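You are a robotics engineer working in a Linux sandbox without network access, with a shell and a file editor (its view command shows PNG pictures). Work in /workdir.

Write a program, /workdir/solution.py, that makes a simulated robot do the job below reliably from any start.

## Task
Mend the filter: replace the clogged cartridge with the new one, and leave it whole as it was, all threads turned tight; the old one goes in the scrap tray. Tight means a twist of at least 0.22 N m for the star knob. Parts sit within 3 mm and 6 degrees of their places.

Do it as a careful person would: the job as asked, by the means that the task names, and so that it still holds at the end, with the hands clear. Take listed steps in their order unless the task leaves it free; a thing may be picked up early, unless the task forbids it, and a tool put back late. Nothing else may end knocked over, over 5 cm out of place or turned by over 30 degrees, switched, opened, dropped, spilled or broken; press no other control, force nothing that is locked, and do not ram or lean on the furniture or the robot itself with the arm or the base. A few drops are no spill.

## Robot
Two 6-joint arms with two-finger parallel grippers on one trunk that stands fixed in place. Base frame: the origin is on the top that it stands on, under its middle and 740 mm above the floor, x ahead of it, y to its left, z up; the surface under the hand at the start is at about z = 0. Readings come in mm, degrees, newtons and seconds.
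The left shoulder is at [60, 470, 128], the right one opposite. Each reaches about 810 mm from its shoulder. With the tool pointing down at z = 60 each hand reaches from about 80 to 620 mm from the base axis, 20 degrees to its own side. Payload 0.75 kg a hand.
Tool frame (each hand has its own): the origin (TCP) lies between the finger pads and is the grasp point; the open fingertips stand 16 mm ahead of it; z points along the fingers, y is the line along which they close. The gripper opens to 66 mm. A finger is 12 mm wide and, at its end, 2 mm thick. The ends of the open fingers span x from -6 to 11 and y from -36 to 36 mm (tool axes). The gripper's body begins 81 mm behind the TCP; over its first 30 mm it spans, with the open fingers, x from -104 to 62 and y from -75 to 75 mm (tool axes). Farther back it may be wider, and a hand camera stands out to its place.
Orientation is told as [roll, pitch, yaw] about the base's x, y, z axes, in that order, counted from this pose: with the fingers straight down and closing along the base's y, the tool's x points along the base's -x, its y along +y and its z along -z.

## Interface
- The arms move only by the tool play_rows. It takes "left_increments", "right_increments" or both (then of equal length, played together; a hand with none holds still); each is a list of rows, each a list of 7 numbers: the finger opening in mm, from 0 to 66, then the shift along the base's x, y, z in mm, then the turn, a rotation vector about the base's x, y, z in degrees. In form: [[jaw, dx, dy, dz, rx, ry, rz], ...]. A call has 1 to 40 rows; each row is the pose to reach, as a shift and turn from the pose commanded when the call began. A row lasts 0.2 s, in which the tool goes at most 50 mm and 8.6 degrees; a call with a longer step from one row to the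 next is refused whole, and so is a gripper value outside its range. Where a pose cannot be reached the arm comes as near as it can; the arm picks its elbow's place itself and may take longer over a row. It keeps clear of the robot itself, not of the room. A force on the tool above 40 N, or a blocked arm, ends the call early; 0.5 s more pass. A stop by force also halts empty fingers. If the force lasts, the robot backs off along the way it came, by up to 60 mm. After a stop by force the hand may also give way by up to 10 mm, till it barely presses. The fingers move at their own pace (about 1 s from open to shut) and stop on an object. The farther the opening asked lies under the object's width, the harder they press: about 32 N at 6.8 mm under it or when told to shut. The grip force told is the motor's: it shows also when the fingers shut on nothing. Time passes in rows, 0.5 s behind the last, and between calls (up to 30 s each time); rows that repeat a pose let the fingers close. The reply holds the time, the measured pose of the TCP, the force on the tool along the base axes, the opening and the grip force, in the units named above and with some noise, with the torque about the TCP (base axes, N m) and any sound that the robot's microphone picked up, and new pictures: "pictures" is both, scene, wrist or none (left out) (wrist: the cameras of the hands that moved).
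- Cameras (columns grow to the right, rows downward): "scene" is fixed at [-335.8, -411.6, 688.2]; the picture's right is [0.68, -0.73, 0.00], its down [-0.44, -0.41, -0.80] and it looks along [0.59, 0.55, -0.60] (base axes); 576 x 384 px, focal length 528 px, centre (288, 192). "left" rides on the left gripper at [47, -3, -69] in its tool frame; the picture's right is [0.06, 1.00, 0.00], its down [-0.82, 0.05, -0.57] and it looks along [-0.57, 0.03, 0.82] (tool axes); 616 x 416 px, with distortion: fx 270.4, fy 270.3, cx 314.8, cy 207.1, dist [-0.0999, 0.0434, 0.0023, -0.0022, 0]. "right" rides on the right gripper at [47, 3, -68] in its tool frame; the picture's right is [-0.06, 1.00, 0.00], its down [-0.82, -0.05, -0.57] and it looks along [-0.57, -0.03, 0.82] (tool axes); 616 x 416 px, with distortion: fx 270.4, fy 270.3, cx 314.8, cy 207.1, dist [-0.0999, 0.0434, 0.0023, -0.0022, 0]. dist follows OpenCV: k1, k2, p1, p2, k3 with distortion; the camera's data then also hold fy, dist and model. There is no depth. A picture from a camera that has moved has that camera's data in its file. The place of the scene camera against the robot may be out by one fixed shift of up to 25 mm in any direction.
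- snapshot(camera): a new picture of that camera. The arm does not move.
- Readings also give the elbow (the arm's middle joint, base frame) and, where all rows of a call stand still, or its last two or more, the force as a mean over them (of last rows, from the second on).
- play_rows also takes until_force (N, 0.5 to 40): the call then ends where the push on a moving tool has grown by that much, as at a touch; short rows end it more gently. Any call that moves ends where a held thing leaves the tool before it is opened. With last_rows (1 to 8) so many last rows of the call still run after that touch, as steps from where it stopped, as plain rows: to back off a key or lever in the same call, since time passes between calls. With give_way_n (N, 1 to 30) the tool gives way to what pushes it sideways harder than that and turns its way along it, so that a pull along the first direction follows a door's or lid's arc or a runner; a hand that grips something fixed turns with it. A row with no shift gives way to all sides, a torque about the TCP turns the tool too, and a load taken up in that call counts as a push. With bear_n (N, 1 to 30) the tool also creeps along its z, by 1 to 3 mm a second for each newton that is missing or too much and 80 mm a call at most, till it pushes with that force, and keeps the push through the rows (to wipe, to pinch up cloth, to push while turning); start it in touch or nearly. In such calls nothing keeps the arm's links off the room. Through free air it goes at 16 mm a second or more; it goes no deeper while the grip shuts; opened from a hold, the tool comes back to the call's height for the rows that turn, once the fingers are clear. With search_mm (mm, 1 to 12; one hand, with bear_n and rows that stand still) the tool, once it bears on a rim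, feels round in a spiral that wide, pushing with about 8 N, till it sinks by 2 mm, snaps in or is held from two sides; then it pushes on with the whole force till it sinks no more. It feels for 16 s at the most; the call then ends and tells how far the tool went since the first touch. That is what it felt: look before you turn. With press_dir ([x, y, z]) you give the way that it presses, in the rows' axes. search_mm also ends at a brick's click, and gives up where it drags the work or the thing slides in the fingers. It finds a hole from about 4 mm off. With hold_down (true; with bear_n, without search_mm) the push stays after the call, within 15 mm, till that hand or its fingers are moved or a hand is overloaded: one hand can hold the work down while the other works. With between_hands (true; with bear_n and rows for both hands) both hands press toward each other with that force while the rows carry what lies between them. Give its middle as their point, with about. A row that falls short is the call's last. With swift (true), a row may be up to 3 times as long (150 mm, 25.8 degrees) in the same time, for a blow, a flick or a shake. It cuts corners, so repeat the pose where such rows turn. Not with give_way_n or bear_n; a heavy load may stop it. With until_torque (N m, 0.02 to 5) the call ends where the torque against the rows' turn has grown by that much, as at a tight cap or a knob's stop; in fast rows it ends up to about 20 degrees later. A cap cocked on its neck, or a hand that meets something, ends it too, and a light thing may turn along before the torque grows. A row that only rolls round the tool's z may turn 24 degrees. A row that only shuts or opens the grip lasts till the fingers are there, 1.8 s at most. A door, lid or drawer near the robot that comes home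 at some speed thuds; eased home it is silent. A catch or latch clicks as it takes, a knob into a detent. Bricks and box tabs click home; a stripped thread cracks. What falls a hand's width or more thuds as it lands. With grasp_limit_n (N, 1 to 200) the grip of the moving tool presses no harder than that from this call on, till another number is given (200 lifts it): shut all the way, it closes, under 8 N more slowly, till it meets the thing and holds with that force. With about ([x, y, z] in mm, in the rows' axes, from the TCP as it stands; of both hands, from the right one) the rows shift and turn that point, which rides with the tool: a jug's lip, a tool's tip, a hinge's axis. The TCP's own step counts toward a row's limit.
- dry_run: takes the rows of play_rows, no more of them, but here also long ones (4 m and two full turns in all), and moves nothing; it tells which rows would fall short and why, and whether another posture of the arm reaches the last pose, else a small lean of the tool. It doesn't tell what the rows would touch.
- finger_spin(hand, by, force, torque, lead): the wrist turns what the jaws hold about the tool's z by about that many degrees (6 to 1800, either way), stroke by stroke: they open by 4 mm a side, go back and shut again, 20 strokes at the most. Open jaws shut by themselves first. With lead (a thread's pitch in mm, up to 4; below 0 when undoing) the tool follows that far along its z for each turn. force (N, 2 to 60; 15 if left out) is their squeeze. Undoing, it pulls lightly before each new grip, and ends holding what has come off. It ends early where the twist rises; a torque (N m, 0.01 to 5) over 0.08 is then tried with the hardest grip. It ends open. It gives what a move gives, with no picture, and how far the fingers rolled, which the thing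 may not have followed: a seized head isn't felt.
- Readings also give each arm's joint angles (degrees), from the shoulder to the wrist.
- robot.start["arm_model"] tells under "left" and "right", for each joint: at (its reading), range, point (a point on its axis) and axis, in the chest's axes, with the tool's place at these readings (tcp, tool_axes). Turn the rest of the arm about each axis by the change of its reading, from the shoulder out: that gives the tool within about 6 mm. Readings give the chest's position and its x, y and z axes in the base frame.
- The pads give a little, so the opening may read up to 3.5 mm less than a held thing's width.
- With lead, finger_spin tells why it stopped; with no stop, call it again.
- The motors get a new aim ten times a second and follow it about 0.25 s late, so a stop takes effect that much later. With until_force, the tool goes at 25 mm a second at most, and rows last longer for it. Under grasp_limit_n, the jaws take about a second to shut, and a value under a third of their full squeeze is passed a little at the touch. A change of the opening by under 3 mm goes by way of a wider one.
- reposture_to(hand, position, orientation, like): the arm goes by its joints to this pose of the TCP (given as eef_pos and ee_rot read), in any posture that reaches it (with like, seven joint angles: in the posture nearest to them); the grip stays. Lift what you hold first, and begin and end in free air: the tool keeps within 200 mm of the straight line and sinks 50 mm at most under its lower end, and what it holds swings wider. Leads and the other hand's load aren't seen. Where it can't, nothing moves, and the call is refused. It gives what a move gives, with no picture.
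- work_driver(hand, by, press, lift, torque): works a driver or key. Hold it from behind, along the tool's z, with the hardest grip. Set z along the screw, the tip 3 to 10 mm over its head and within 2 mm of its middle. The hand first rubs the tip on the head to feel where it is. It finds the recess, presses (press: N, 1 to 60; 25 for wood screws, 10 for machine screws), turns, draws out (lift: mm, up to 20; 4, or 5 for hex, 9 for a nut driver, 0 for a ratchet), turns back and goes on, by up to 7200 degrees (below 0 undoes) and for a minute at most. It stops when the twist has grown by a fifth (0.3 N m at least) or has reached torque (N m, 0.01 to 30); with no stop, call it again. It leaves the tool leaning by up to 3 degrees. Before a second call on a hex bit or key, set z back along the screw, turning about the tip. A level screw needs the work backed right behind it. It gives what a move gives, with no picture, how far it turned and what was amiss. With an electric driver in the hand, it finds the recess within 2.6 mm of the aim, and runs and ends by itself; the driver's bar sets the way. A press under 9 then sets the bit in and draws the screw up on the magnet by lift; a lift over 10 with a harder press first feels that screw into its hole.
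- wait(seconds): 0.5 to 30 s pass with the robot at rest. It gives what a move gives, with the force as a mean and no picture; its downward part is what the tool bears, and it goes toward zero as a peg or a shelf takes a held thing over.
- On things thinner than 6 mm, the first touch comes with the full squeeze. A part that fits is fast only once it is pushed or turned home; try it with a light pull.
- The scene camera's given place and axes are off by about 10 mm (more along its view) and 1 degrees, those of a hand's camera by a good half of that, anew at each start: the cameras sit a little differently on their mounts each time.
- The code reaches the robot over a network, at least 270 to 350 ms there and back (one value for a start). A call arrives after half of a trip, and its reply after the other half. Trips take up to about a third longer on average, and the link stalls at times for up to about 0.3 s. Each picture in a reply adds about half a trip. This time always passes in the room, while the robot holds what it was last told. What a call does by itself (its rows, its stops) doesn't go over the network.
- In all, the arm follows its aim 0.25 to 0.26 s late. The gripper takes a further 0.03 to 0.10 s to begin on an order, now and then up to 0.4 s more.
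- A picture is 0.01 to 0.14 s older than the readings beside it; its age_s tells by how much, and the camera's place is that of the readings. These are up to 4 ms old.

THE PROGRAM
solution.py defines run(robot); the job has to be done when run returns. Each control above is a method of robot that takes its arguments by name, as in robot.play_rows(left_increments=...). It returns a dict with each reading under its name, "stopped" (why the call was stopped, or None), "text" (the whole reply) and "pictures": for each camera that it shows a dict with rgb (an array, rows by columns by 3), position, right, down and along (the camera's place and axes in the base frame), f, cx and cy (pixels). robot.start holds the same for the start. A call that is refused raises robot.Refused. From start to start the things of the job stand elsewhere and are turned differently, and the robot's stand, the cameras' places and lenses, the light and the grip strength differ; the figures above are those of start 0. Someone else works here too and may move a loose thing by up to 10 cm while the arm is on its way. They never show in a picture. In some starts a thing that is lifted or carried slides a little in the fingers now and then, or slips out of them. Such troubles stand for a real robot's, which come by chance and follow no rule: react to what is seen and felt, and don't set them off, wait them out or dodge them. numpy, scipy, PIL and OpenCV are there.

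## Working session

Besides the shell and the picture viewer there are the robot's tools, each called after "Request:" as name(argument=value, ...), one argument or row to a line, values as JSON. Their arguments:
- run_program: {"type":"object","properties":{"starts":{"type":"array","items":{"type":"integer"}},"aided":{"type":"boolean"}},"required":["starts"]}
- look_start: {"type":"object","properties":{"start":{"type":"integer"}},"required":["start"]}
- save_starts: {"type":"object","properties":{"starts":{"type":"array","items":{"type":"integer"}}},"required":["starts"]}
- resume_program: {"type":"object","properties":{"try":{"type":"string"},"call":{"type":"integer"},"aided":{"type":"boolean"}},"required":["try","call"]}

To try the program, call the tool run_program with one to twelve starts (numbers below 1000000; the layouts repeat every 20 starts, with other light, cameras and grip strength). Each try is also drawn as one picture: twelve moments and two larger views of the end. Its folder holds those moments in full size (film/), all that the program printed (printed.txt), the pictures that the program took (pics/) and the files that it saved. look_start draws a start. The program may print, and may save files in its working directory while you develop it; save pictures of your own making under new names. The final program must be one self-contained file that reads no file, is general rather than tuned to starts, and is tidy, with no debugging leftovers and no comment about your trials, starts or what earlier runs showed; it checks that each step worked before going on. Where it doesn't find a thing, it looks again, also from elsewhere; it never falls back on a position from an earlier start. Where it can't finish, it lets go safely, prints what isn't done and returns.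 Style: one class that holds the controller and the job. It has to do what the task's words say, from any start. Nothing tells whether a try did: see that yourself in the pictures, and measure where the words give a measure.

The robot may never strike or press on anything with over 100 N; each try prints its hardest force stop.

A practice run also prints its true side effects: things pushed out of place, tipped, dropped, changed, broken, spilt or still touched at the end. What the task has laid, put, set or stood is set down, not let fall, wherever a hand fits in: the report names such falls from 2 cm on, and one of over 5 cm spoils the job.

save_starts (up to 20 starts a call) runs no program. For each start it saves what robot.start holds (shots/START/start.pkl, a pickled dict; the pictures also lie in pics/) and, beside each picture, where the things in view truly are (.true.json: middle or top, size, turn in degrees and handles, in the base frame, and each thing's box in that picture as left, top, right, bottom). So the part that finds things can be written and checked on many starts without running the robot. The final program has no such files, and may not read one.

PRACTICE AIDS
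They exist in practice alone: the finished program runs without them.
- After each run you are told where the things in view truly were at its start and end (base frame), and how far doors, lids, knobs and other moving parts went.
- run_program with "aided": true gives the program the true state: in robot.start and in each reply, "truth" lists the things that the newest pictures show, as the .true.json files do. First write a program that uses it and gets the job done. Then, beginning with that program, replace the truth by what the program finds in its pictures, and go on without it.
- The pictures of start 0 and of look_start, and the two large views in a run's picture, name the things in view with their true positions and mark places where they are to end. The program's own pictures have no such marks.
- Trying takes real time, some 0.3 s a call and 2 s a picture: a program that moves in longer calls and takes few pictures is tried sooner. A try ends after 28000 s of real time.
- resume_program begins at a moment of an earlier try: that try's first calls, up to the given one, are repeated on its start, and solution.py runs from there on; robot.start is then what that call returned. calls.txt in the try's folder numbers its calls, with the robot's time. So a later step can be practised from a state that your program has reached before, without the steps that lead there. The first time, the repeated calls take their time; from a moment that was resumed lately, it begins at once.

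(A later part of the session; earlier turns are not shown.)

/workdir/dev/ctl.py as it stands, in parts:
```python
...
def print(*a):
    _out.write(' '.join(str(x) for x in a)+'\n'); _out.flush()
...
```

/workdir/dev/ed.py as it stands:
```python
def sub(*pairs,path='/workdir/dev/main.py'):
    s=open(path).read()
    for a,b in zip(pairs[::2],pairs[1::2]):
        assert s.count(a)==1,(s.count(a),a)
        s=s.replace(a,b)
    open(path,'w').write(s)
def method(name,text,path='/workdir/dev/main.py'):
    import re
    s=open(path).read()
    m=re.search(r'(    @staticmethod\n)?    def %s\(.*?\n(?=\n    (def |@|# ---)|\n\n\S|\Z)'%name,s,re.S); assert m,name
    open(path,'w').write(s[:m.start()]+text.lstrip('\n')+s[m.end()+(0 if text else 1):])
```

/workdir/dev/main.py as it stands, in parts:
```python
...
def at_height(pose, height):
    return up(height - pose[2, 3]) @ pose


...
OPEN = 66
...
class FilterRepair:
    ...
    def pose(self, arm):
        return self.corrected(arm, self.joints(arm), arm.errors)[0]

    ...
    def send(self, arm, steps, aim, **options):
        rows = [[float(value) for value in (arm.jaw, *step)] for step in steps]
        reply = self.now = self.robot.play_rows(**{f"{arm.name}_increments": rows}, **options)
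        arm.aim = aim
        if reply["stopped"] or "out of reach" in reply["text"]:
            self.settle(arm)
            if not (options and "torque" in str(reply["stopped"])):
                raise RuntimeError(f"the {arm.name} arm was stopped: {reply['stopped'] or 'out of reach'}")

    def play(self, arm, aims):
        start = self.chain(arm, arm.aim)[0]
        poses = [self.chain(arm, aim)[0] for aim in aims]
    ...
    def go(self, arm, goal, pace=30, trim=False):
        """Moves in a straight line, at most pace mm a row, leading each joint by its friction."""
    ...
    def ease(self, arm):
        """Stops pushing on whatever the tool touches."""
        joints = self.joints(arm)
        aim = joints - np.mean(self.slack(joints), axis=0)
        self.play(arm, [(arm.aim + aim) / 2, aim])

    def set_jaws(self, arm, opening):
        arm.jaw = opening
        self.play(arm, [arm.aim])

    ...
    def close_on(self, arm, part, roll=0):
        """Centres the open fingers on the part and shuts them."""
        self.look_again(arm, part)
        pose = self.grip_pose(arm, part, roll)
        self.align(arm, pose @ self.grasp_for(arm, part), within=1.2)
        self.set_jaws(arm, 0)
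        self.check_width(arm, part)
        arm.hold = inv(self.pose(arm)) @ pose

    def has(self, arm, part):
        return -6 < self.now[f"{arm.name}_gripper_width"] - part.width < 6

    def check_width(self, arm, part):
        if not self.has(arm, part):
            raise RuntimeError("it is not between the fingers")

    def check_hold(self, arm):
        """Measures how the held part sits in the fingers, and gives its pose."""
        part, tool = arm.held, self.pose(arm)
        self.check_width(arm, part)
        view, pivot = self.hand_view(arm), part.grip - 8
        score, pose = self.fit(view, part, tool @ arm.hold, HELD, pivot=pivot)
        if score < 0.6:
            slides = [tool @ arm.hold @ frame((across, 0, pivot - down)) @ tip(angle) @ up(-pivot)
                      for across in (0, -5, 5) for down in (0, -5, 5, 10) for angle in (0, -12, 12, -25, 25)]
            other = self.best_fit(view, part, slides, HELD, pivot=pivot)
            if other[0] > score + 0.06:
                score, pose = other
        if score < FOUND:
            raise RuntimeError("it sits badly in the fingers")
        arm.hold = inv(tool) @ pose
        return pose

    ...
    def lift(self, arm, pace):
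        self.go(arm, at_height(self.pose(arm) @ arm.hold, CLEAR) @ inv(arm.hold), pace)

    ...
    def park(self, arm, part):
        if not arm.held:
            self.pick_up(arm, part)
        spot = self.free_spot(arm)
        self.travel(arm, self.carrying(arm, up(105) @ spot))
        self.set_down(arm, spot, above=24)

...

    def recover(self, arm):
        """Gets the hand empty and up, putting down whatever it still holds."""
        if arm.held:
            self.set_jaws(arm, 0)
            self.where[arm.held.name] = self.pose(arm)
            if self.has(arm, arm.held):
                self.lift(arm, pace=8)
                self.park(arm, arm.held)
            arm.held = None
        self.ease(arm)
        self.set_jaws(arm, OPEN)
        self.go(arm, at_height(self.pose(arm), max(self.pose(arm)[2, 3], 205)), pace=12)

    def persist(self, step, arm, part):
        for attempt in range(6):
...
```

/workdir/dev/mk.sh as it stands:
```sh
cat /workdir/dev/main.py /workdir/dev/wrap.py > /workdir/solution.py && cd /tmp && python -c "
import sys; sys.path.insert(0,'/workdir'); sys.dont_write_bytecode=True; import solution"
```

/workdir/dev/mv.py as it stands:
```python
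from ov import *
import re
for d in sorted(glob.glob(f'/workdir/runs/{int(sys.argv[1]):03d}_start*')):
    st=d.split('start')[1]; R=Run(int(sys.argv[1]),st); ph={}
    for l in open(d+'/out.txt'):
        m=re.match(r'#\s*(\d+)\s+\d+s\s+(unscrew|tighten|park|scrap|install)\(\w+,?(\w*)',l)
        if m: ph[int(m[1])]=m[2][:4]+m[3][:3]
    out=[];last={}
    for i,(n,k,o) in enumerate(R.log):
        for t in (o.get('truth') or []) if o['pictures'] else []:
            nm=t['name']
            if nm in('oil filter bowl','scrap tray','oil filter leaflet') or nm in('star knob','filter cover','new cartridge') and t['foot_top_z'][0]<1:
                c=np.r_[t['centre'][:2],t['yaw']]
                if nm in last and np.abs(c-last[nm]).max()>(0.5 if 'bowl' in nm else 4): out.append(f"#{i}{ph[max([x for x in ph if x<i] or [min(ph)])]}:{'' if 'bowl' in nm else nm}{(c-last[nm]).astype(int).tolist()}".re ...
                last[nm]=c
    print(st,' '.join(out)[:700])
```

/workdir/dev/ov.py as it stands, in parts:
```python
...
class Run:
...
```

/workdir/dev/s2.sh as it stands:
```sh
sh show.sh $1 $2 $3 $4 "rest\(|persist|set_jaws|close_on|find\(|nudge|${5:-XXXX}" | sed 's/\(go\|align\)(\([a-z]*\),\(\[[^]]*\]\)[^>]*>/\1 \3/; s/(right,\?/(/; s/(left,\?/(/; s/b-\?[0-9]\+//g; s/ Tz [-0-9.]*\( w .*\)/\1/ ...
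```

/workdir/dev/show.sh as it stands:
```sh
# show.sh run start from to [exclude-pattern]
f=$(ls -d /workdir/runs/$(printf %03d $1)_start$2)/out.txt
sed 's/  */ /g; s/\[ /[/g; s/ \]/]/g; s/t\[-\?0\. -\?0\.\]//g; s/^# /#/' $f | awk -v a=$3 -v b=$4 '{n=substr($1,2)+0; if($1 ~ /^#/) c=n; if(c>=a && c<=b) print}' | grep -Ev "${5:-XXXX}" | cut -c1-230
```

Request:
run_program(
  starts=[20,21,22,23,24,25,26,27,28,29,30,31],
  aided=true,
)

```text
start 20: the program ran to its end; ended at 841 s after 408 calls; force stops 0; side effects: none; picture: runs/017_start20/film.png
truly, at the start (base frame, mm): new cartridge middle [225.0, -269.0, 45.0], turned -105.0 degrees; filter cover middle [240.0, -50.0, 110.0], turned -90.0 degrees; star knob middle [240.0, -50.0, 157.0], turned -90.0 degrees; filter scrap top [150.0, 224.0, 4.0], turned -55.0 degrees; oil filter bowl middle [240.0, -50.0, 78.0], turned -90.0 degrees; oil filter leaflet middle [535.0, -46.0, 133.0], turned -102.0 degrees; scrap tray middle [150.0, 224.0, 18.0], turned -55.0 degrees
truly, at the end (base frame, mm): new cartridge middle [241.0, -50.0, 67.0], turned -96.0 degrees; filter cover middle [240.0, -50.0, 110.0], turned -91.0 degrees; star knob middle [240.0, -50.0, 157.0], turned -4.0 degrees; clogged cartridge middle [150.0, 221.0, 49.0], turned -89.0 degrees; filter scrap top [150.0, 224.0, 4.0], turned -55.0 degrees; scrap tray middle [150.0, 224.0, 18.0], turned -55.0 degrees
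Done: take off the knob
Done: take off the cover
Done: put the clogged cartridge in the tray
Done: fit the new cartridge
Done: refit the cover
Done: tighten the knob
clock 840.7 calls 409 cpu 61

start 21: the program ran to its end; ended at 827 s after 426 calls; force stops 0; side effects: none; picture: runs/017_start21/film.png
truly, at the start (base frame, mm): new cartridge middle [153.0, -256.0, 45.0], turned 37.0 degrees; filter cover middle [240.0, -50.0, 110.0], turned -90.0 degrees; star knob middle [240.0, -50.0, 157.0], turned -90.0 degrees; filter scrap top [162.0, 208.0, 4.0], turned -54.0 degrees; oil filter leaflet middle [503.0, -165.0, 133.0], turned -92.0 degrees; oil filter bowl middle [240.0, -50.0, 78.0], turned -90.0 degrees; scrap tray middle [162.0, 208.0, 18.0], turned -54.0 degrees
truly, at the end (base frame, mm): new cartridge middle [241.0, -49.0, 67.0], turned 38.0 degrees; filter cover middle [241.0, -50.0, 110.0], turned -97.0 degrees; star knob middle [240.0, -50.0, 157.0], turned -4.0 degrees; clogged cartridge middle [163.0, 205.0, 49.0], turned -86.0 degrees; filter scrap top [162.0, 208.0, 4.0], turned -54.0 degrees; scrap tray middle [162.0, 208.0, 18.0], turned -54.0 degrees; oil filter leaflet middle [503.0, -165.0, 133.0], turned -92.0 degrees
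Done: take off the knob
Done: take off the cover
Done: put the clogged cartridge in the tray
Done: fit the new cartridge
cover: it is not where it was
Done: refit the cover
Done: tighten the knob
clock 826.8 calls 427 cpu 61

start 22: the program ran to its end; ended at 833 s after 430 calls; force stops 0; side effects: none; picture: runs/017_start22/film.png
truly, at the start (base frame, mm): new cartridge middle [105.0, -147.0, 45.0], turned -138.0 degrees; filter cover middle [240.0, -50.0, 110.0], turned -90.0 degrees; star knob middle [240.0, -50.0, 157.0], turned -90.0 degrees; filter scrap top [256.0, 181.0, 4.0], turned -85.0 degrees; oil filter bowl middle [240.0, -50.0, 78.0], turned -90.0 degrees; scrap tray middle [256.0, 181.0, 18.0], turned -85.0 degrees; oil filter leaflet middle [540.0, 45.0, 133.0], turned -87.0 degrees
truly, at the end (base frame, mm): filter cover middle [240.0, -51.0, 110.0], turned -93.0 degrees; star knob middle [240.0, -50.0, 157.0], turned -9.0 degrees; clogged cartridge middle [256.0, 178.0, 49.0], turned -74.0 degrees; filter scrap top [256.0, 180.0, 4.0], turned -85.0 degrees; scrap tray middle [256.0, 180.0, 18.0], turned -85.0 degrees
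Done: take off the knob
Done: take off the cover
Done: put the clogged cartridge in the tray
Done: fit the new cartridge
Done: refit the cover
Done: tighten the knob
clock 833.0 calls 431 cpu 65

start 23: the program ran to its end; ended at 843 s after 437 calls; force stops 0; side effects: none; picture: runs/017_start23/film.png
truly, at the start (base frame, mm): new cartridge middle [213.0, -242.0, 45.0], turned -124.0 degrees; filter cover middle [190.0, 0.0, 110.0], turned -90.0 degrees; star knob middle [190.0, 0.0, 157.0], turned -90.0 degrees; filter scrap top [289.0, 230.0, 4.0], turned -88.0 degrees; scrap tray middle [289.0, 230.0, 18.0], turned -88.0 degrees; oil filter bowl middle [190.0, 0.0, 78.0], turned -90.0 degrees; oil filter leaflet middle [514.0, -86.0, 133.0], turned -92.0 degrees
truly, at the end (base frame, mm): new cartridge middle [191.0, 1.0, 67.0], turned -106.0 degrees; filter cover middle [190.0, 0.0, 110.0], turned -90.0 degrees; star knob middle [190.0, 0.0, 157.0], turned 3.0 degrees; clogged cartridge middle [289.0, 229.0, 49.0], turned -62.0 degrees; filter scrap top [289.0, 230.0, 4.0], turned -88.0 degrees; scrap tray middle [289.0, 230.0, 18.0], turned -88.0 degrees
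Done: take off the knob
Done: take off the cover
Done: put the clogged cartridge in the tray
Done: fit the new cartridge
Done: refit the cover
Done: tighten the knob
clock 842.9 calls 438 cpu 62

start 24: the program ran to its end; ended at 809 s after 426 calls; force stops 0; side effects: none; picture: runs/017_start24/film.png
truly, at the start (base frame, mm): new cartridge middle [169.0, 330.0, 45.0], turned -138.0 degrees; filter cover middle [160.0, 50.0, 110.0], turned 90.0 degrees; star knob middle [160.0, 50.0, 157.0], turned 90.0 degrees; oil filter bowl middle [160.0, 50.0, 78.0], turned 90.0 degrees
truly, at the end (base frame, mm): filter cover middle [160.0, 50.0, 110.0], turned 90.0 degrees; star knob middle [160.0, 50.0, 157.0], turned 37.0 degrees; clogged cartridge middle [54.0, -191.0, 49.0], turned 106.0 degrees
Done: take off the knob
Done: take off the cover
Done: put the clogged cartridge in the tray
Done: fit the new cartridge
Done: refit the cover
Done: tighten the knob
clock 808.8 calls 427 cpu 64

start 25: the program ran to its end; ended at 892 s after 441 calls; force stops 0; side effects: none; picture: runs/017_start25/film.png
truly, at the start (base frame, mm): new cartridge middle [234.0, -226.0, 45.0], turned -57.0 degrees; filter cover middle [140.0, -50.0, 110.0], turned -90.0 degrees; star knob middle [140.0, -50.0, 157.0], turned -90.0 degrees; filter scrap top [156.0, 243.0, 4.0], turned -119.0 degrees; oil filter leaflet middle [401.0, -55.0, 133.0], turned -89.0 degrees; oil filter bowl middle [140.0, -50.0, 78.0], turned -90.0 degrees; scrap tray middle [156.0, 243.0, 18.0], turned -119.0 degrees
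truly, at the end (base frame, mm): new cartridge middle [141.0, -48.0, 67.0], turned -30.0 degrees; filter cover middle [141.0, -47.0, 110.0], turned -87.0 degrees; star knob middle [140.0, -47.0, 157.0], turned 1.0 degrees; clogged cartridge middle [157.0, 240.0, 49.0], turned -83.0 degrees; filter scrap top [156.0, 243.0, 4.0], turned -119.0 degrees; scrap tray middle [156.0, 243.0, 18.0], turned -119.0 degrees
Done: take off the knob
Done: take off the cover
clogged cartridge: the left arm was stopped: stopped in row 19 (left hand): the held thing left the tool; the commanded pose is now the measured one
Done: put the clogged cartridge in the tray
Done: fit the new cartridge
cover: the right arm was stopped: stopped in row 11 (right hand): the held thing left the tool; the commanded pose is now the measured one
Done: refit the cover
Done: tighten the knob
clock 892.3 calls 442 cpu 65

start 26: the program ran to its end; ended at 841 s after 416 calls; force stops 0; side effects: none; picture: runs/017_start26/film.png
truly, at the start (base frame, mm): new cartridge middle [131.0, -239.0, 45.0], turned 119.0 degrees; filter cover middle [240.0, -50.0, 110.0], turned -90.0 degrees; star knob middle [240.0, -50.0, 157.0], turned -90.0 degrees; filter scrap top [263.0, 239.0, 4.0], turned -58.0 degrees; oil filter leaflet middle [453.0, -126.0, 133.0], turned -88.0 degrees; oil filter bowl middle [240.0, -50.0, 78.0], turned -90.0 degrees; scrap tray middle [263.0, 239.0, 18.0], turned -58.0 degrees
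truly, at the end (base frame, mm): new cartridge middle [241.0, -51.0, 67.0], turned 113.0 degrees; filter cover middle [240.0, -50.0, 110.0], turned -96.0 degrees; star knob middle [240.0, -50.0, 157.0], turned 69.0 degrees; clogged cartridge middle [266.0, 237.0, 49.0], turned -67.0 degrees; filter scrap top [263.0, 239.0, 4.0], turned -58.0 degrees; scrap tray middle [263.0, 239.0, 18.0], turned -58.0 degrees; oil filter leaflet middle [453.0, -126.0, 133.0], turned -88.0 degrees
Done: take off the knob
Done: take off the cover
Done: put the clogged cartridge in the tray
Done: fit the new cartridge
Done: refit the cover
knob: it is not where it was
Done: tighten the knob
clock 840.5 calls 417 cpu 64

start 27: the program ran to its end; ended at 889 s after 454 calls; force stops 1, the hardest at 52 N; side effects: none; picture: runs/017_start27/film.png
truly, at the start (base frame, mm): new cartridge middle [112.0, -260.0, 45.0], turned 172.0 degrees; filter cover middle [140.0, -50.0, 110.0], turned -90.0 degrees; star knob middle [140.0, -50.0, 157.0], turned -90.0 degrees; filter scrap top [80.0, 237.0, 4.0], turned -84.0 degrees; oil filter leaflet middle [377.0, 8.0, 133.0], turned -72.0 degrees; oil filter bowl middle [140.0, -50.0, 78.0], turned -90.0 degrees; scrap tray middle [80.0, 237.0, 18.0], turned -84.0 degrees
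truly, at the end (base frame, mm): new cartridge middle [141.0, -51.0, 67.0], turned 174.0 degrees; filter cover middle [140.0, -51.0, 110.0], turned -85.0 degrees; star knob middle [140.0, -50.0, 157.0], turned 24.0 degrees; clogged cartridge middle [79.0, 240.0, 49.0], turned -95.0 degrees; filter scrap top [80.0, 237.0, 4.0], turned -84.0 degrees; scrap tray middle [80.0, 237.0, 18.0], turned -84.0 degrees
knob: the right arm was stopped: stopped in row 5 (right hand): the force on the tool passed its limit at 52 N (the readings are from after the stop); the commanded pose is now the measured one
Done: take off the knob
Done: take off the cover
Done: put the clogged cartridge in the tray
Done: fit the new cartridge
Done: refit the cover
knob: it is not where it was
Done: tighten the knob
clock 889.2 calls 455 cpu 63

start 28: the program ran to its end; ended at 845 s after 417 calls; force stops 0; side effects: none; picture: runs/017_start28/film.png
truly, at the start (base frame, mm): new cartridge middle [164.0, -265.0, 45.0], turned 50.0 degrees; filter cover middle [190.0, 0.0, 110.0], turned -90.0 degrees; star knob middle [190.0, 0.0, 157.0], turned -90.0 degrees; filter scrap top [304.0, 263.0, 4.0], turned -97.0 degrees; oil filter leaflet middle [427.0, -94.0, 133.0], turned -105.0 degrees; oil filter bowl middle [190.0, 0.0, 78.0], turned -90.0 degrees; scrap tray middle [304.0, 263.0, 18.0], turned -97.0 degrees
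truly, at the end (base frame, mm): filter cover middle [191.0, -2.0, 110.0], turned -90.0 degrees; star knob middle [190.0, -1.0, 157.0], turned -115.0 degrees; clogged cartridge middle [306.0, 261.0, 49.0], turned -56.0 degrees; filter scrap top [304.0, 263.0, 4.0], turned -97.0 degrees; scrap tray middle [304.0, 263.0, 18.0], turned -97.0 degrees; oil filter leaflet middle [427.0, -94.0, 133.0], turned -105.0 degrees
Done: take off the knob
Done: take off the cover
Done: put the clogged cartridge in the tray
new cartridge: it is not where it was
Done: fit the new cartridge
Done: refit the cover
Done: tighten the knob
clock 844.4 calls 418 cpu 61

start 29: the program ran to its end; ended at 838 s after 415 calls; force stops 0; side effects: none; picture: runs/017_start29/film.png
truly, at the start (base frame, mm): new cartridge middle [164.0, -233.0, 45.0], turned 30.0 degrees; filter cover middle [140.0, -50.0, 110.0], turned -90.0 degrees; star knob middle [140.0, -50.0, 157.0], turned -90.0 degrees; filter scrap top [223.0, 219.0, 4.0], turned -55.0 degrees; oil filter leaflet middle [408.0, -130.0, 133.0], turned -88.0 degrees; oil filter bowl middle [140.0, -50.0, 78.0], turned -90.0 degrees; scrap tray middle [223.0, 219.0, 18.0], turned -55.0 degrees
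truly, at the end (base frame, mm): filter cover middle [141.0, -50.0, 110.0], turned -87.0 degrees; star knob middle [140.0, -50.0, 157.0], turned 12.0 degrees; clogged cartridge middle [224.0, 218.0, 49.0], turned -66.0 degrees; filter scrap top [223.0, 219.0, 4.0], turned -55.0 degrees; scrap tray middle [223.0, 219.0, 18.0], turned -55.0 degrees; oil filter leaflet middle [408.0, -130.0, 133.0], turned -88.0 degrees
Done: take off the knob
Done: take off the cover
Done: put the clogged cartridge in the tray
Done: fit the new cartridge
Done: refit the cover
Done: tighten the knob
clock 837.7 calls 416 cpu 65

start 30: the program ran to its end; ended at 887 s after 452 calls; force stops 0; side effects: none; picture: runs/017_start30/film.png
truly, at the start (base frame, mm): new cartridge middle [40.0, -190.0, 45.0], turned -106.0 degrees; filter cover middle [240.0, -50.0, 110.0], turned -90.0 degrees; star knob middle [240.0, -50.0, 157.0], turned -90.0 degrees; filter scrap top [236.0, 202.0, 4.0], turned -125.0 degrees; oil filter bowl middle [240.0, -50.0, 78.0], turned -90.0 degrees; oil filter leaflet middle [523.0, -164.0, 133.0], turned -103.0 degrees; scrap tray middle [236.0, 202.0, 18.0], turned -125.0 degrees
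truly, at the end (base frame, mm): filter cover middle [241.0, -44.0, 110.0], turned -97.0 degrees; star knob middle [241.0, -44.0, 157.0], turned -130.0 degrees; clogged cartridge middle [238.0, 198.0, 49.0], turned -71.0 degrees; filter scrap top [236.0, 202.0, 4.0], turned -125.0 degrees; scrap tray middle [236.0, 202.0, 18.0], turned -125.0 degrees; oil filter leaflet middle [523.0, -164.0, 133.0], turned -103.0 degrees
Done: take off the knob
Done: take off the cover
clogged cartridge: the left arm was stopped: stopped in row 20 (left hand): the held thing left the tool; the commanded pose is now the measured one
Done: put the clogged cartridge in the tray
new cartridge: it is not where it was
Done: fit the new cartridge
Done: refit the cover
Done: tighten the knob
clock 887.3 calls 453 cpu 63

start 31: the program ran to its end; ended at 820 s after 416 calls; force stops 0; side effects: none; picture: runs/017_start31/film.png
truly, at the start (base frame, mm): new cartridge middle [266.0, -264.0, 45.0], turned -136.0 degrees; filter cover middle [190.0, 0.0, 110.0], turned -90.0 degrees; star knob middle [190.0, 0.0, 157.0], turned -90.0 degrees; filter scrap top [275.0, 281.0, 4.0], turned -120.0 degrees; oil filter leaflet middle [472.0, -90.0, 133.0], turned -83.0 degrees; oil filter bowl middle [190.0, 0.0, 78.0], turned -90.0 degrees; scrap tray middle [275.0, 281.0, 18.0], turned -120.0 degrees
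truly, at the end (base frame, mm): new cartridge middle [189.0, 1.0, 67.0], turned -107.0 degrees; filter cover middle [190.0, 0.0, 110.0], turned -90.0 degrees; star knob middle [190.0, 0.0, 157.0], turned -114.0 degrees; clogged cartridge middle [275.0, 280.0, 49.0], turned -57.0 degrees; scrap tray middle [275.0, 281.0, 18.0], turned -120.0 degrees
Done: take off the knob
Done: take off the cover
Done: put the clogged cartridge in the tray
Done: fit the new cartridge
Done: refit the cover
Done: tighten the knob
clock 819.4 calls 417 cpu 60
```

```bash
cd /workdir/dev; python mv.py 17; grep -h '!!' ../runs/017_*/out.txt | cut -c1-150| head; n=$(grep '!!' ../runs/017_start27/out.txt | head -1 | sed 's/.*#\([0-9]*\) .*/\1/'); N=60 sh s2.sh 17 27 $((n-24)) $((n+22))
```

```text
20 
21 #224instcov:filter cover[67,-29,3]
22 
23 
24 
25 #166scraclo:[0,3,0] #252instcov:filter cover[-24,-7,-5]
26 #255instkno:star knob[44,-88,14]
27 #147parkcov:star knob[1,-13,-16] #274instkno:star knob[-65,9,-2]
28 #51unsc:[1,-1,0] #191instnew:new cartridge[-53,-7,1] #302tigh:[-1,0,0]
29 
30 #178scraclo:[-1,7,4] #218instnew:new cartridge[58,47,1] #340tigh:[1,-1,-1] #361tigh:[1,0,-1]
31 
   !! #158 stopped=stopped in row 19 (left hand): the held thing left the tool; the commanded pose is now the measured one heard=None
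   !! #245 stopped=stopped in row 11 (right hand): the held thing left the tool; the commanded pose is now the measured one heard=None
   !! #108 stopped=stopped in row 5 (right hand): the force on the tool passed its limit at 52 N (the readings are from after the stop); the commanded
   !! #170 stopped=stopped in row 20 (left hand): the held thing left the tool; the commanded pose is now the measured one heard=None
#84 198s align [135.9 -51.9 174.4] [136. -52.1 173.8]t[-0.6 -1.1] F[-0.3 -0.5 -1.3] w 56.1
#86 203s roll(240) -> [135.9 -51.9 174.3]t[-0.3 -1.3] F[0.3 -0.6 1.1] w 37.0
#88 207s roll(-240) -> [135.8 -51.4 174.4]t[-0.5 -1.4] F[0.3 -1.2 0.4] w 56.1
#89 207s search(knob,[135.9 -51.9 147.4]t[0.1 -0.2],10) -> (0.80,[135.9 -52. 148.3]t[0.1 -0.2]) TRUE [140. -50. 164.]
#89 207s align [135.9 -52. 175.3] [135.8 -51.4 174.4]t[-0.5 -1.4] F[0.3 -1.2 0.4] w 56.1
#91 213s roll(240) -> [136.1 -52.1 174.8]t[-0.3 -1.4] F[-0.1 -0.7 1.9] w 37.0
#93 217s roll(-240) -> [136.3 -51.4 174.6]t[-0.4 -1.5] F[1.1 -1. -0.7] w 56.1
#94 217s search(knob,[135.9 -52. 148.3]t[0.1 -0.2],10) -> (0.80,[135.6 -51.9 149.]t[0.2 -0.2]) TRUE [140. -50. 164.]
#94 217s align [135.6 -51.9 176.] [136.3 -51.4 174.6]t[-0.4 -1.5] F[1.1 -1. -0.7] w 56.1
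#96 223s roll(240) -> [135.7 -52.4 175.5]t[-0.3 -1.3] F[-0.5 -1.5 4.3] w 37.2
#97 225s go [135.7 -52.4 180.5] [136.3 -51.9 181.4]t[-0.4 -1.4] F[0.3 -2.7 -2.5] w 37.2
#98 226s go [136.3 -51.9 193.6] [136.4 -50.7 194.9]t[-0.4 -1.5] F[0.1 0.8 -2.] w 37.2
#99 226s check_hold() -> [135.8 -49.4 169.2]t[-0.5 -3.1] TRUE [140. -48. 185.] sc 0.63 hold [-0.8 -0.7 25.8]t[0. -1.6] F[0.1 0.8 -2.]
#100 226s search(new cartridge,[107. -261.2 0.]t[0.1 0.5],125) -> (0.68,[106.4 -262.3 -0.3]t[-0.1 -0.1]) TRUE [112. -260. 45.]
#100 226s free_spot() -> [233.9 -354. 0.]
#102 238s go [233.3 -354.5 193.8] [232. -354.5 193.1]t[1.4 -1.1] F[2. 1.6 0.9] w 37.2
#103 240s go [233.3 -354.5 130.8] [232.6 -355.3 130.5]t[1.2 -1.4] F[-1.1 0.4 2.6] w 37.2
#103 240s set_down([233.9 -354. 0.])
#104 244s go [233.3 -354.5 49.8] [233.2 -353.4 50.2]t[0.9 -1.5] F[0.3 -0.2 1.3] w 37.2
#105 244s check_hold() -> [233.8 -352.8 24.4]t[-0.1 -0.3] TRUE [241. -350. 41.] sc 0.65 hold [-0.9 -0.6 25.8]t[-0.2 -1.5] F[0.3 -0.2 1.3]
#106 246s go [233.3 -354.5 48.8] [234. -354.6 49.2]t[0.8 -1.1] F[0.8 0.3 1.8] w 37.2
#107 248s go [233.3 -354.5 41.8] [235.7 -351.4 45.3]t[0.4 -1.9] F[-2.6 -1.8 21.] w 24.6
 !! #108 stopped=stopped in row 5 ( hand): the force on the tool passed its limit at 52 N (the readings are from after the stop); the commanded pose is now the measured o
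#109 251s go RAISED RuntimeError the right arm was stopped: stopped in row 5 ( hand): the force on the tool passed its limit at 52 N (the readings are from after the stop
#109 251s set_down RAISED RuntimeError the right arm was stopped: stopped in row 5 ( hand): the force on the tool passed its limit at 52 N (the readings are from after th
#109 251s park RAISED RuntimeError the right arm was stopped: stopped in row 5 ( hand): the force on the tool passed its limit at 52 N (the readings are from after the st
#109 251s recover()
#111 258s ease() -> [241.5 -351.1 52.8]t[-1.1 -2.9] F[-0.8 -3.4 15.7] w 8.2
#113 266s go [243.1 -351. 205.] [243.4 -351.3 205.7]t[-1.4 -3.3] F[0.9 -0.4 -2.8] w 65.5
#113 266s park(knob)
#113 266s pick_up(knob)
#114 268s go [200.9 -375. 205.] [200.6 -376.4 204.8]t[0.2 0.2] F[3.2 0.9 1.2] w 65.5
#115 268s search(knob,[237.5 -350.4 0.]t[-0.2 -2.5],120) -> (0.81,[234.1 -341.2 -1.7]) TRUE [241. -338. 15.]
#115 268s approach(knob)
#116 272s go [234.1 -341.2 201.] [235.1 -341.7 202.7]t[-0.4 -0.1] F[-2. -1.8 -1.4] w 65.5
#117 274s go [234.1 -341.2 61.3] [234.3 -340.4 62.3]t[-0.1 -0.] F[0.8 -0.1 2.8] w 65.5
#118 274s search(knob,[234.1 -341.2 -1.7],10) -> (0.81,[234. -340.6 -0.4]t[0.1 0.]) TRUE [241. -338. 15.]
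#118 274s align [234. -340.6 62.3] [234.3 -340.4 62.3]t[-0.1 -0.] F[0.8 -0.1 2.8] w 65.5
#119 278s go [234. -340.6 26.6] [234.6 -339.8 27.]t[-0.1 -0.2] F[0.6 -1. 2.2] w 65.5
#120 278s search(knob,[234. -340.6 -0.4]t[0.1 0.],10) -> (0.79,[233.9 -340.4 -1.]t[0.2 0.2]) TRUE [241. -338. 15.]
#120 278s align [233.9 -340.4 26.] [234.6 -339.8 27.]t[-0.1 -0.2] F[0.6 -1. 2.2] w 65.5
#122 285s go [234.1 -340.4 194.8] [235.3 -339.9 196.]t[-0.1 -0.1] F[0.9 -0.4 -2.9] w 37.0
#123 285s check_hold() -> [235.1 -340.2 167.6]t[1. 1.4] TRUE [241. -337. 184.] sc 0.65 hold [0.4 -0. 28.5]t[1.8 -0.1] F[0.9 -0.4 -2.9]
#124 285s search(new cartridge,[106.4 -262.3 0.]t[-0.1 -0.1],125) -> (0.65,[106.7 -262. -0.3]t[-0.2 -0.2]) TRUE [112. -260. 45.]
#124 285s free_spot() -> [233.9 -354. 0.]
#125 289s go [233.5 -354.3 133.5] [233. -354.8 133.4]t[-1.6 -1.2] F[0.1 0.7 1.6] w 37.0
#125 289s set_down([233.9 -354. 0.])
#126 292s go [233.5 -354.3 52.5] [233.4 -354.2 53.5]t[-1.3 -1.3] F[0.1 -0.1 3.] w 37.0
#127 292s check_hold() -> [233.4 -354. 25.3]t[0.6 0.] TRUE [241. -351. 42.] sc 0.64 hold [0.8 -0. 28.2]t[2.3 -0.] F[0.1 -0.1 3.]
#128 295s go [233.6 -354.2 51.2] [234. -354.1 51.8]t[-1.8 -1.2] F[0.6 0. 2.4] w 37.0
#129 296s go [233.6 -354.2 44.2] [233.4 -354. 44.]t[-2.1 -1.2] F[1.8 0.4 2.5] w 37.0
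#130 298s go [233.6 -354.2 37.2] [233.6 -353.6 37.1]t[-2.1 -1.2] F[0.5 0.7 2.3] w 37.0
```

```bash
cd /workdir/dev; sh show.sh 17 30 166 180 | cut -c1-200; echo; sh show.sh 17 25 155 167 | cut -c1-200;  sh show.sh 17 25 243 253 | cut -c1-200; python - <<'E'
from ov import *
for run,st,ns in((17,30,range(169,176)),(17,25,range(157,163)),(17,27,range(106,113))):
    R=Run(run,st); h='left' if st!=27 else 'right'
    for n in ns:
        o=R.log[n][2]; print(st,n,R.log[n][0],o['clock'],o[h+'_eef_pos'],o[h+'_contact_force'],o[h+'_gripper_width'])
E
```

```text
#166 373s go(left,[249.1 -45.1 105.2]t[-5.1 13.9]b110) -> [248.8 -46.7 106.6]t[-5.2 14.4]b110 F[1.3 -5.7 -1.5] Tz -0.01 w 66.1
#167 374s nudge(left,[249.1 -45.1 105.2]t[-5.1 13.9]b110) -> [249.9 -44. 106.3]t[-5.4 13.8]b110 F[0. -0.6 -3.] Tz -0.02 w 66.1
#168 375s nudge(left,[249.1 -45.1 105.2]t[-5.1 13.9]b110) -> [249.4 -44.3 107.]t[-5.2 14.]b110 F[-0.7 1.9 -2.8] Tz 0.02 w 66.1
#168 375s align(left,[249.1 -45.1 105.2]t[-5.1 13.9]b110) -> [249.4 -44.3 107.]t[-5.2 14.]b110 F[-0.7 1.9 -2.8] Tz 0.02 w 66.1
#169 377s set_jaws(left,0) -> [249.8 -45.9 107.6]t[-5.3 14.5]b110 F[1.4 -2.2 0.8] Tz -0.01 w 52.4
 !! #170 stopped=stopped in row 20 (left hand): the held thing left the tool; the commanded pose is now the measured one heard=None
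#171 383s go RAISED RuntimeError the left arm was stopped: stopped in row 20 (left hand): the held thing left the tool; the commanded pose is now the measured one
#171 383s pick_up RAISED RuntimeError the left arm was stopped: stopped in row 20 (left hand): the held thing left the tool; the commanded pose is now the measured one
#171 383s scrap RAISED RuntimeError the left arm was stopped: stopped in row 20 (left hand): the held thing left the tool; the commanded pose is now the measured one
#171 383s recover(left)
#172 384s set_jaws(left,0) -> [250. -46.2 189.2]t[-4.9 13.9]b110 F[-0.7 1.5 0.7] Tz 0.00 w 0.0
#173 385s ease(left) -> [250. -46.6 188.7]t[-4.8 13.9]b110 F[0.2 -1.2 0.] Tz -0.02 w 0.0
#174 387s set_jaws(left,66) -> [249.9 -46.4 188.8]t[-4.8 13.8]b110 F[-1.8 2.7 -2.] Tz 0.00 w 65.7
#175 389s go(left,[249.9 -46.4 205.]t[-4.8 13.8]b110) -> [250.8 -46.9 202.7]t[-4.9 13.6]b110 F[-2.6 7.8 -3.6] Tz 0.00 w 65.7
#175 389s scrap(left,clogged cartridge)
#175 389s find(left,tray,tray)
#176 391s go(left,[250.8 -46.9 250.]t[-4.9 13.6]b110) -> [250.6 -46.9 247.9]t[-4.8 13.5]b110 F[-4.6 9.8 -4.3] Tz -0.01 w 65.7
#177 396s go(left,[210.4 252.8 300.]b125) -> [209.3 252.7 299.6]t[-0.1 0.2]b125 F[2.4 -3.2 2.9] Tz 0.03 w 65.7
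#178 396s search(tray,[244.5 203.4 0.]t[0. -0.2]b56,120) -> (0.50,[245.5 202.4 -0.7]b56) TRUE [236. 202. 18.]
#178 396s search(tray,[244.5 203.4 0.]t[0. -0.2]b56,120) -> (0.58,[245.7 201.8 -4.5]t[-0. -0.1]b56) TRUE [236. 202. 18.]
#178 396s pick_up(left,clogged cartridge)
#178 396s in_filter(left,clogged cartridge)
#178 396s find(left,filter,filter)
#179 402s go(left,[234. -4.2 205.]b110) -> [233.4 -4.1 203.5]t[0. -0.4]b110 F[-3.2 9.8 -3.] Tz 0.00 w 65.7
#180 402s search(filter,[249.6 -46.9 0.]b-179,120) -> (0.63,[248.5 -39.7 -0.]t[0.2 -0.2]b4) TRUE [239. -43. 78.]
#180 402s search(filter,[249.6 -46.9 0.]b-179,120) -> (0.61,[248.5 -39.7 0.]t[0. -0.2]b-176) TRUE [239. -43. 78.]
#180 402s search(clogged cartridge,[248.6 -39.8 22.]t[0.2 -0.2]b4,10) -> (0.57,[249.4 -40.3 21.2]t[-0.1 -0.]b4) TRUE [240. -43. 67.]
#180 402s locate_rod((clogged cartridge)) -> 0.68 [248.6 -40.1 -0.1]b4 TRUE [239. -43. 78.]
#180 402s approach(left,clogged cartridge)

#155 360s go(left,[133.7 -48.6 106.1]t[-1.4 9.9]b98) -> [134.1 -47.9 104.6]t[-1.6 9.7]b98 F[-0.3 -1.8 2.5] Tz 0.00 w 66.0
#156 360s search(clogged cartridge,[133.9 -50. 22.2]t[0.1 0.]b0,10) -> (0.50,[134.3 -49.7 22.7]t[0.1 -0.1]b-2) TRUE [140. -50. 67.]
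#156 360s align(left,[134.1 -48.3 106.6]t[-1.4 9.8]b98) -> [134.1 -47.9 104.6]t[-1.6 9.7]b98 F[-0.3 -1.8 2.5] Tz 0.00 w 66.0
#157 363s set_jaws(left,0) -> [133.9 -47.8 103.4]t[-1.6 9.6]b98 F[-0.7 2.9 4.] Tz -0.01 w 52.5
 !! #158 stopped=stopped in row 19 (left hand): the held thing left the tool; the commanded pose is now the measured one heard=None
#159 369s go RAISED RuntimeError the left arm was stopped: stopped in row 19 (left hand): the held thing left the tool; the commanded pose is now the measured one
#159 369s pick_up RAISED RuntimeError the left arm was stopped: stopped in row 19 (left hand): the held thing left the tool; the commanded pose is now the measured one
#159 369s scrap RAISED RuntimeError the left arm was stopped: stopped in row 19 (left hand): the held thing left the tool; the commanded pose is now the measured one
#159 369s recover(left)
#160 370s set_jaws(left,0) -> [134.5 -48.3 183.5]t[-1.6 9.2]b98 F[-0.6 3. -1.] Tz 0.00 w 0.0
#161 371s ease(left) -> [135. -49.2 184.]t[-1.7 9.5]b98 F[0.8 -4.6 2.1] Tz 0.03 w 0.0
#162 373s set_jaws(left,66) -> [134.8 -48.2 184.]t[-1.6 9.3]b98 F[0.9 0. -0.7] Tz 0.02 w 66.0
#163 375s go(left,[134.8 -48.2 205.]t[-1.6 9.3]b98) -> [134.9 -48.8 203.8]t[-1.6 9.2]b98 F[-0.9 7.9 -2.7] Tz -0.01 w 66.0
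#163 375s scrap(left,clogged cartridge)
#163 375s find(left,tray,tray)
#164 377s go(left,[134.9 -48.8 250.]t[-1.6 9.2]b98) -> [135.1 -49.2 248.2]t[-1.6 9.2]b98 F[-1.2 9.6 -4.] Tz -0.02 w 66.0
#165 382s go(left,[130.5 297.8 300.]b112) -> [129.7 297.8 299.2]t[0.3 0.]b112 F[0.2 -2.5 2.6] Tz 0.00 w 66.0
#166 382s search(tray,[153.2 242.3 0.]t[0.1 0.2]b62,120) -> (0.54,[151.4 243.3 -2.2]t[0.1 0.]b61) TRUE [156. 243. 18.]
#166 382s search(tray,[153.2 242.3 0.]t[0.1 0.2]b62,120) -> (0.70,[152.8 241.6 -8.4]t[0.2 0.2]b62) TRUE [156. 243. 18.]
#166 382s pick_up(left,clogged cartridge)
#166 382s in_filter(left,clogged cartridge)
#166 382s find(left,filter,filter)
#167 389s go(left,[131.6 -29.7 205.]b98) -> [132.6 -30.6 204.]t[-0.1 -0.]b98 F[-1.6 8.5 -2.9] Tz 0.01 w 66.0
#243 545s nudge(right,[342.6 -502.4 68.]b173) -> [341.7 -502. 65.8]t[0.6 -0.2]b173 F[1.1 -0.4 1.8] Tz -0.02 w 66.0
#243 545s align(right,[342.6 -502.4 68.]b173) -> [341.7 -502. 65.8]t[0.6 -0.2]b173 F[1.1 -0.4 1.8] Tz -0.02 w 66.0
#244 546s set_jaws(right,0) -> [341.5 -501.8 65.4]t[0.7 -0.4]b173 F[-0.2 -0.5 2.5] Tz -0.01 w 38.4
 !! #245 stopped=stopped in row 11 (right hand): the held thing left the tool; the commanded pose is now the measured one heard=None
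#246 550s go RAISED RuntimeError the right arm was stopped: stopped in row 11 (right hand): the held thing left the tool; the commanded pose is now the measured one
#246 550s pick_up RAISED RuntimeError the right arm was stopped: stopped in row 11 (right hand): the held thing left the tool; the commanded pose is now the measured one
#246 550s install RAISED RuntimeError the right arm was stopped: stopped in row 11 (right hand): the held thing left the tool; the commanded pose is now the measured one
#246 550s recover(right)
#247 552s set_jaws(right,0) -> [343.5 -502.3 175.1]t[0.7 -0.7]b173 F[-0.9 0.5 0.6] Tz -0.01 w 0.0
#248 553s ease(right) -> [342.6 -502.3 175.]t[0.9 -0.6]b173 F[-3.1 0.4 -2.] Tz 0.01 w 0.0
#249 555s set_jaws(right,66) -> [342.9 -502.3 175.1]t[0.8 -0.6]b173 F[1.6 0.6 -0.5] Tz -0.02 w 66.0
#250 557s go(right,[342.9 -502.3 205.]t[0.8 -0.6]b173) -> [344.1 -502. 205.3]t[0.8 -0.7]b173 F[0.2 1. -3.8] Tz -0.01 w 66.0
#250 557s install(right,cover)
#250 557s in_filter(right,cover)
#250 557s find(right,filter,filter)
#251 564s go(right,[131.1 -62.6 205.]b-100) -> [132.8 -62.3 205.1]t[-0.2 -0.1]b-100 F[-0.5 -5.9 -3.5] Tz 0.02 w 66.0
#252 564s search(filter,[134.5 -42.9 0.]b2,120) -> (0.35,[134.1 -42.5 -0.3]t[0.3 0.5]b2) TRUE [140. -47. 78.]
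#252 564s search(filter,[134.5 -42.9 0.]b2,120) -> (0.64,[134.1 -43.2 0.2]t[0.3 0.2]b2) TRUE [140. -47. 78.]
#252 564s search(cover,[134.5 -43. 77.2]t[0.3 0.2]b2,10) -> (0.28,[132. -52.4 77.2]t[0.1 0.2]b6) TRUE [316. -517. 33.]
#252 564s locate_rod((new cartridge)) -> 0.67 [134.3 -42.8 0.]b2 TRUE [140. -47. 78.]
#252 564s pick_up(right,cover)
#252 564s find(right,cover)
#253 572s go(right,[298.8 -497.2 205.]b174) -> [299.3 -495.9 206.2]t[-0.4 -0.2]b174 F[-3.4 0.7 -1.9] Tz -0.02 w 66.0
30 169 play_rows 377.0 [244.3, -40.1, 105.9] [1.4, -2.2, 0.8] 52.4
30 170 play_rows 381.7 [244.4, -40.5, 193.1] [1.8, -3.5, 2.2] 0.0
30 171 reposture_to 382.8 [244.1, -40.2, 187.9] [-0.5, 1.7, 0.3] 0.0
30 172 play_rows 383.9 [244.1, -40.2, 187.6] [-0.7, 1.5, 0.7] 0.0
30 173 play_rows 385.1 [244.1, -40.6, 187.1] [0.2, -1.2, 0.0] 0.0
30 174 play_rows 386.9 [244.0, -40.4, 187.3] [-1.8, 2.7, -2.0] 65.7
30 175 play_rows 388.8 [244.9, -40.9, 201.2] [-2.6, 7.8, -3.6] 65.7
25 157 play_rows 362.8 [137.1, -51.6, 101.4] [-0.7, 2.9, 4.0] 52.5
25 158 play_rows 367.5 [138.1, -52.9, 187.9] [0.0, -3.0, 2.5] 0.0
25 159 reposture_to 368.6 [138.1, -52.2, 182.6] [0.0, 3.2, 0.0] 0.0
25 160 play_rows 369.7 [138.0, -52.5, 181.5] [-0.6, 3.0, -1.0] 0.0
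25 161 play_rows 371.0 [138.5, -53.4, 182.0] [0.8, -4.6, 2.1] 0.0
25 162 play_rows 372.9 [138.3, -52.4, 182.0] [0.9, 0.0, -0.7] 66.0
27 106 play_rows 246.0 [239.5, -346.0, 50.6] [0.8, 0.3, 1.8] 37.2
27 107 play_rows 248.4 [241.3, -343.0, 46.9] [-2.6, -1.8, 21.0] 24.6
27 108 play_rows 250.2 [243.0, -342.2, 47.8] [-1.6, -0.8, -0.3] 37.2
27 109 reposture_to 251.2 [242.7, -342.1, 47.8] [-0.2, -0.4, 5.0] 25.2
27 110 play_rows 257.1 [243.2, -342.0, 49.4] [-1.7, -3.0, 16.1] 19.1
27 111 play_rows 258.4 [247.2, -342.8, 54.7] [-0.8, -3.4, 15.7] 8.2
27 112 play_rows 260.9 [248.8, -342.7, 56.2] [0.8, -0.2, 0.8] 65.5
```

```bash
cd /workdir/dev; python - <<'E'
from ed import *
sub('''                raise RuntimeError(f"the {arm.name} arm was stopped: {reply['stopped'] or 'out of reach'}")
''','''                raise RuntimeError(f"the {arm.name} arm was stopped: {reply['stopped'] or 'out of reach'}")
        if arm.held:
            self.check_width(arm, arm.held)
''',
'''        self.check_width(arm, part)
        view, pivot''','''        view, pivot''')
method('recover','''
    def recover(self, arm):
        """Gets the hand empty and up, putting down whatever it still holds."""
        part, arm.held = arm.held, None
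        self.ease(arm)
        if part:
            self.where[part.name] = self.pose(arm)
            if self.has(arm, part):
                arm.held = part
                self.lift(arm, pace=8)
                self.park(arm, part)
        self.set_jaws(arm, OPEN)
        self.go(arm, at_height(self.pose(arm), max(self.pose(arm)[2, 3], 205)), pace=12)
''')
E
sh mk.sh
```

```text
(no output)
```

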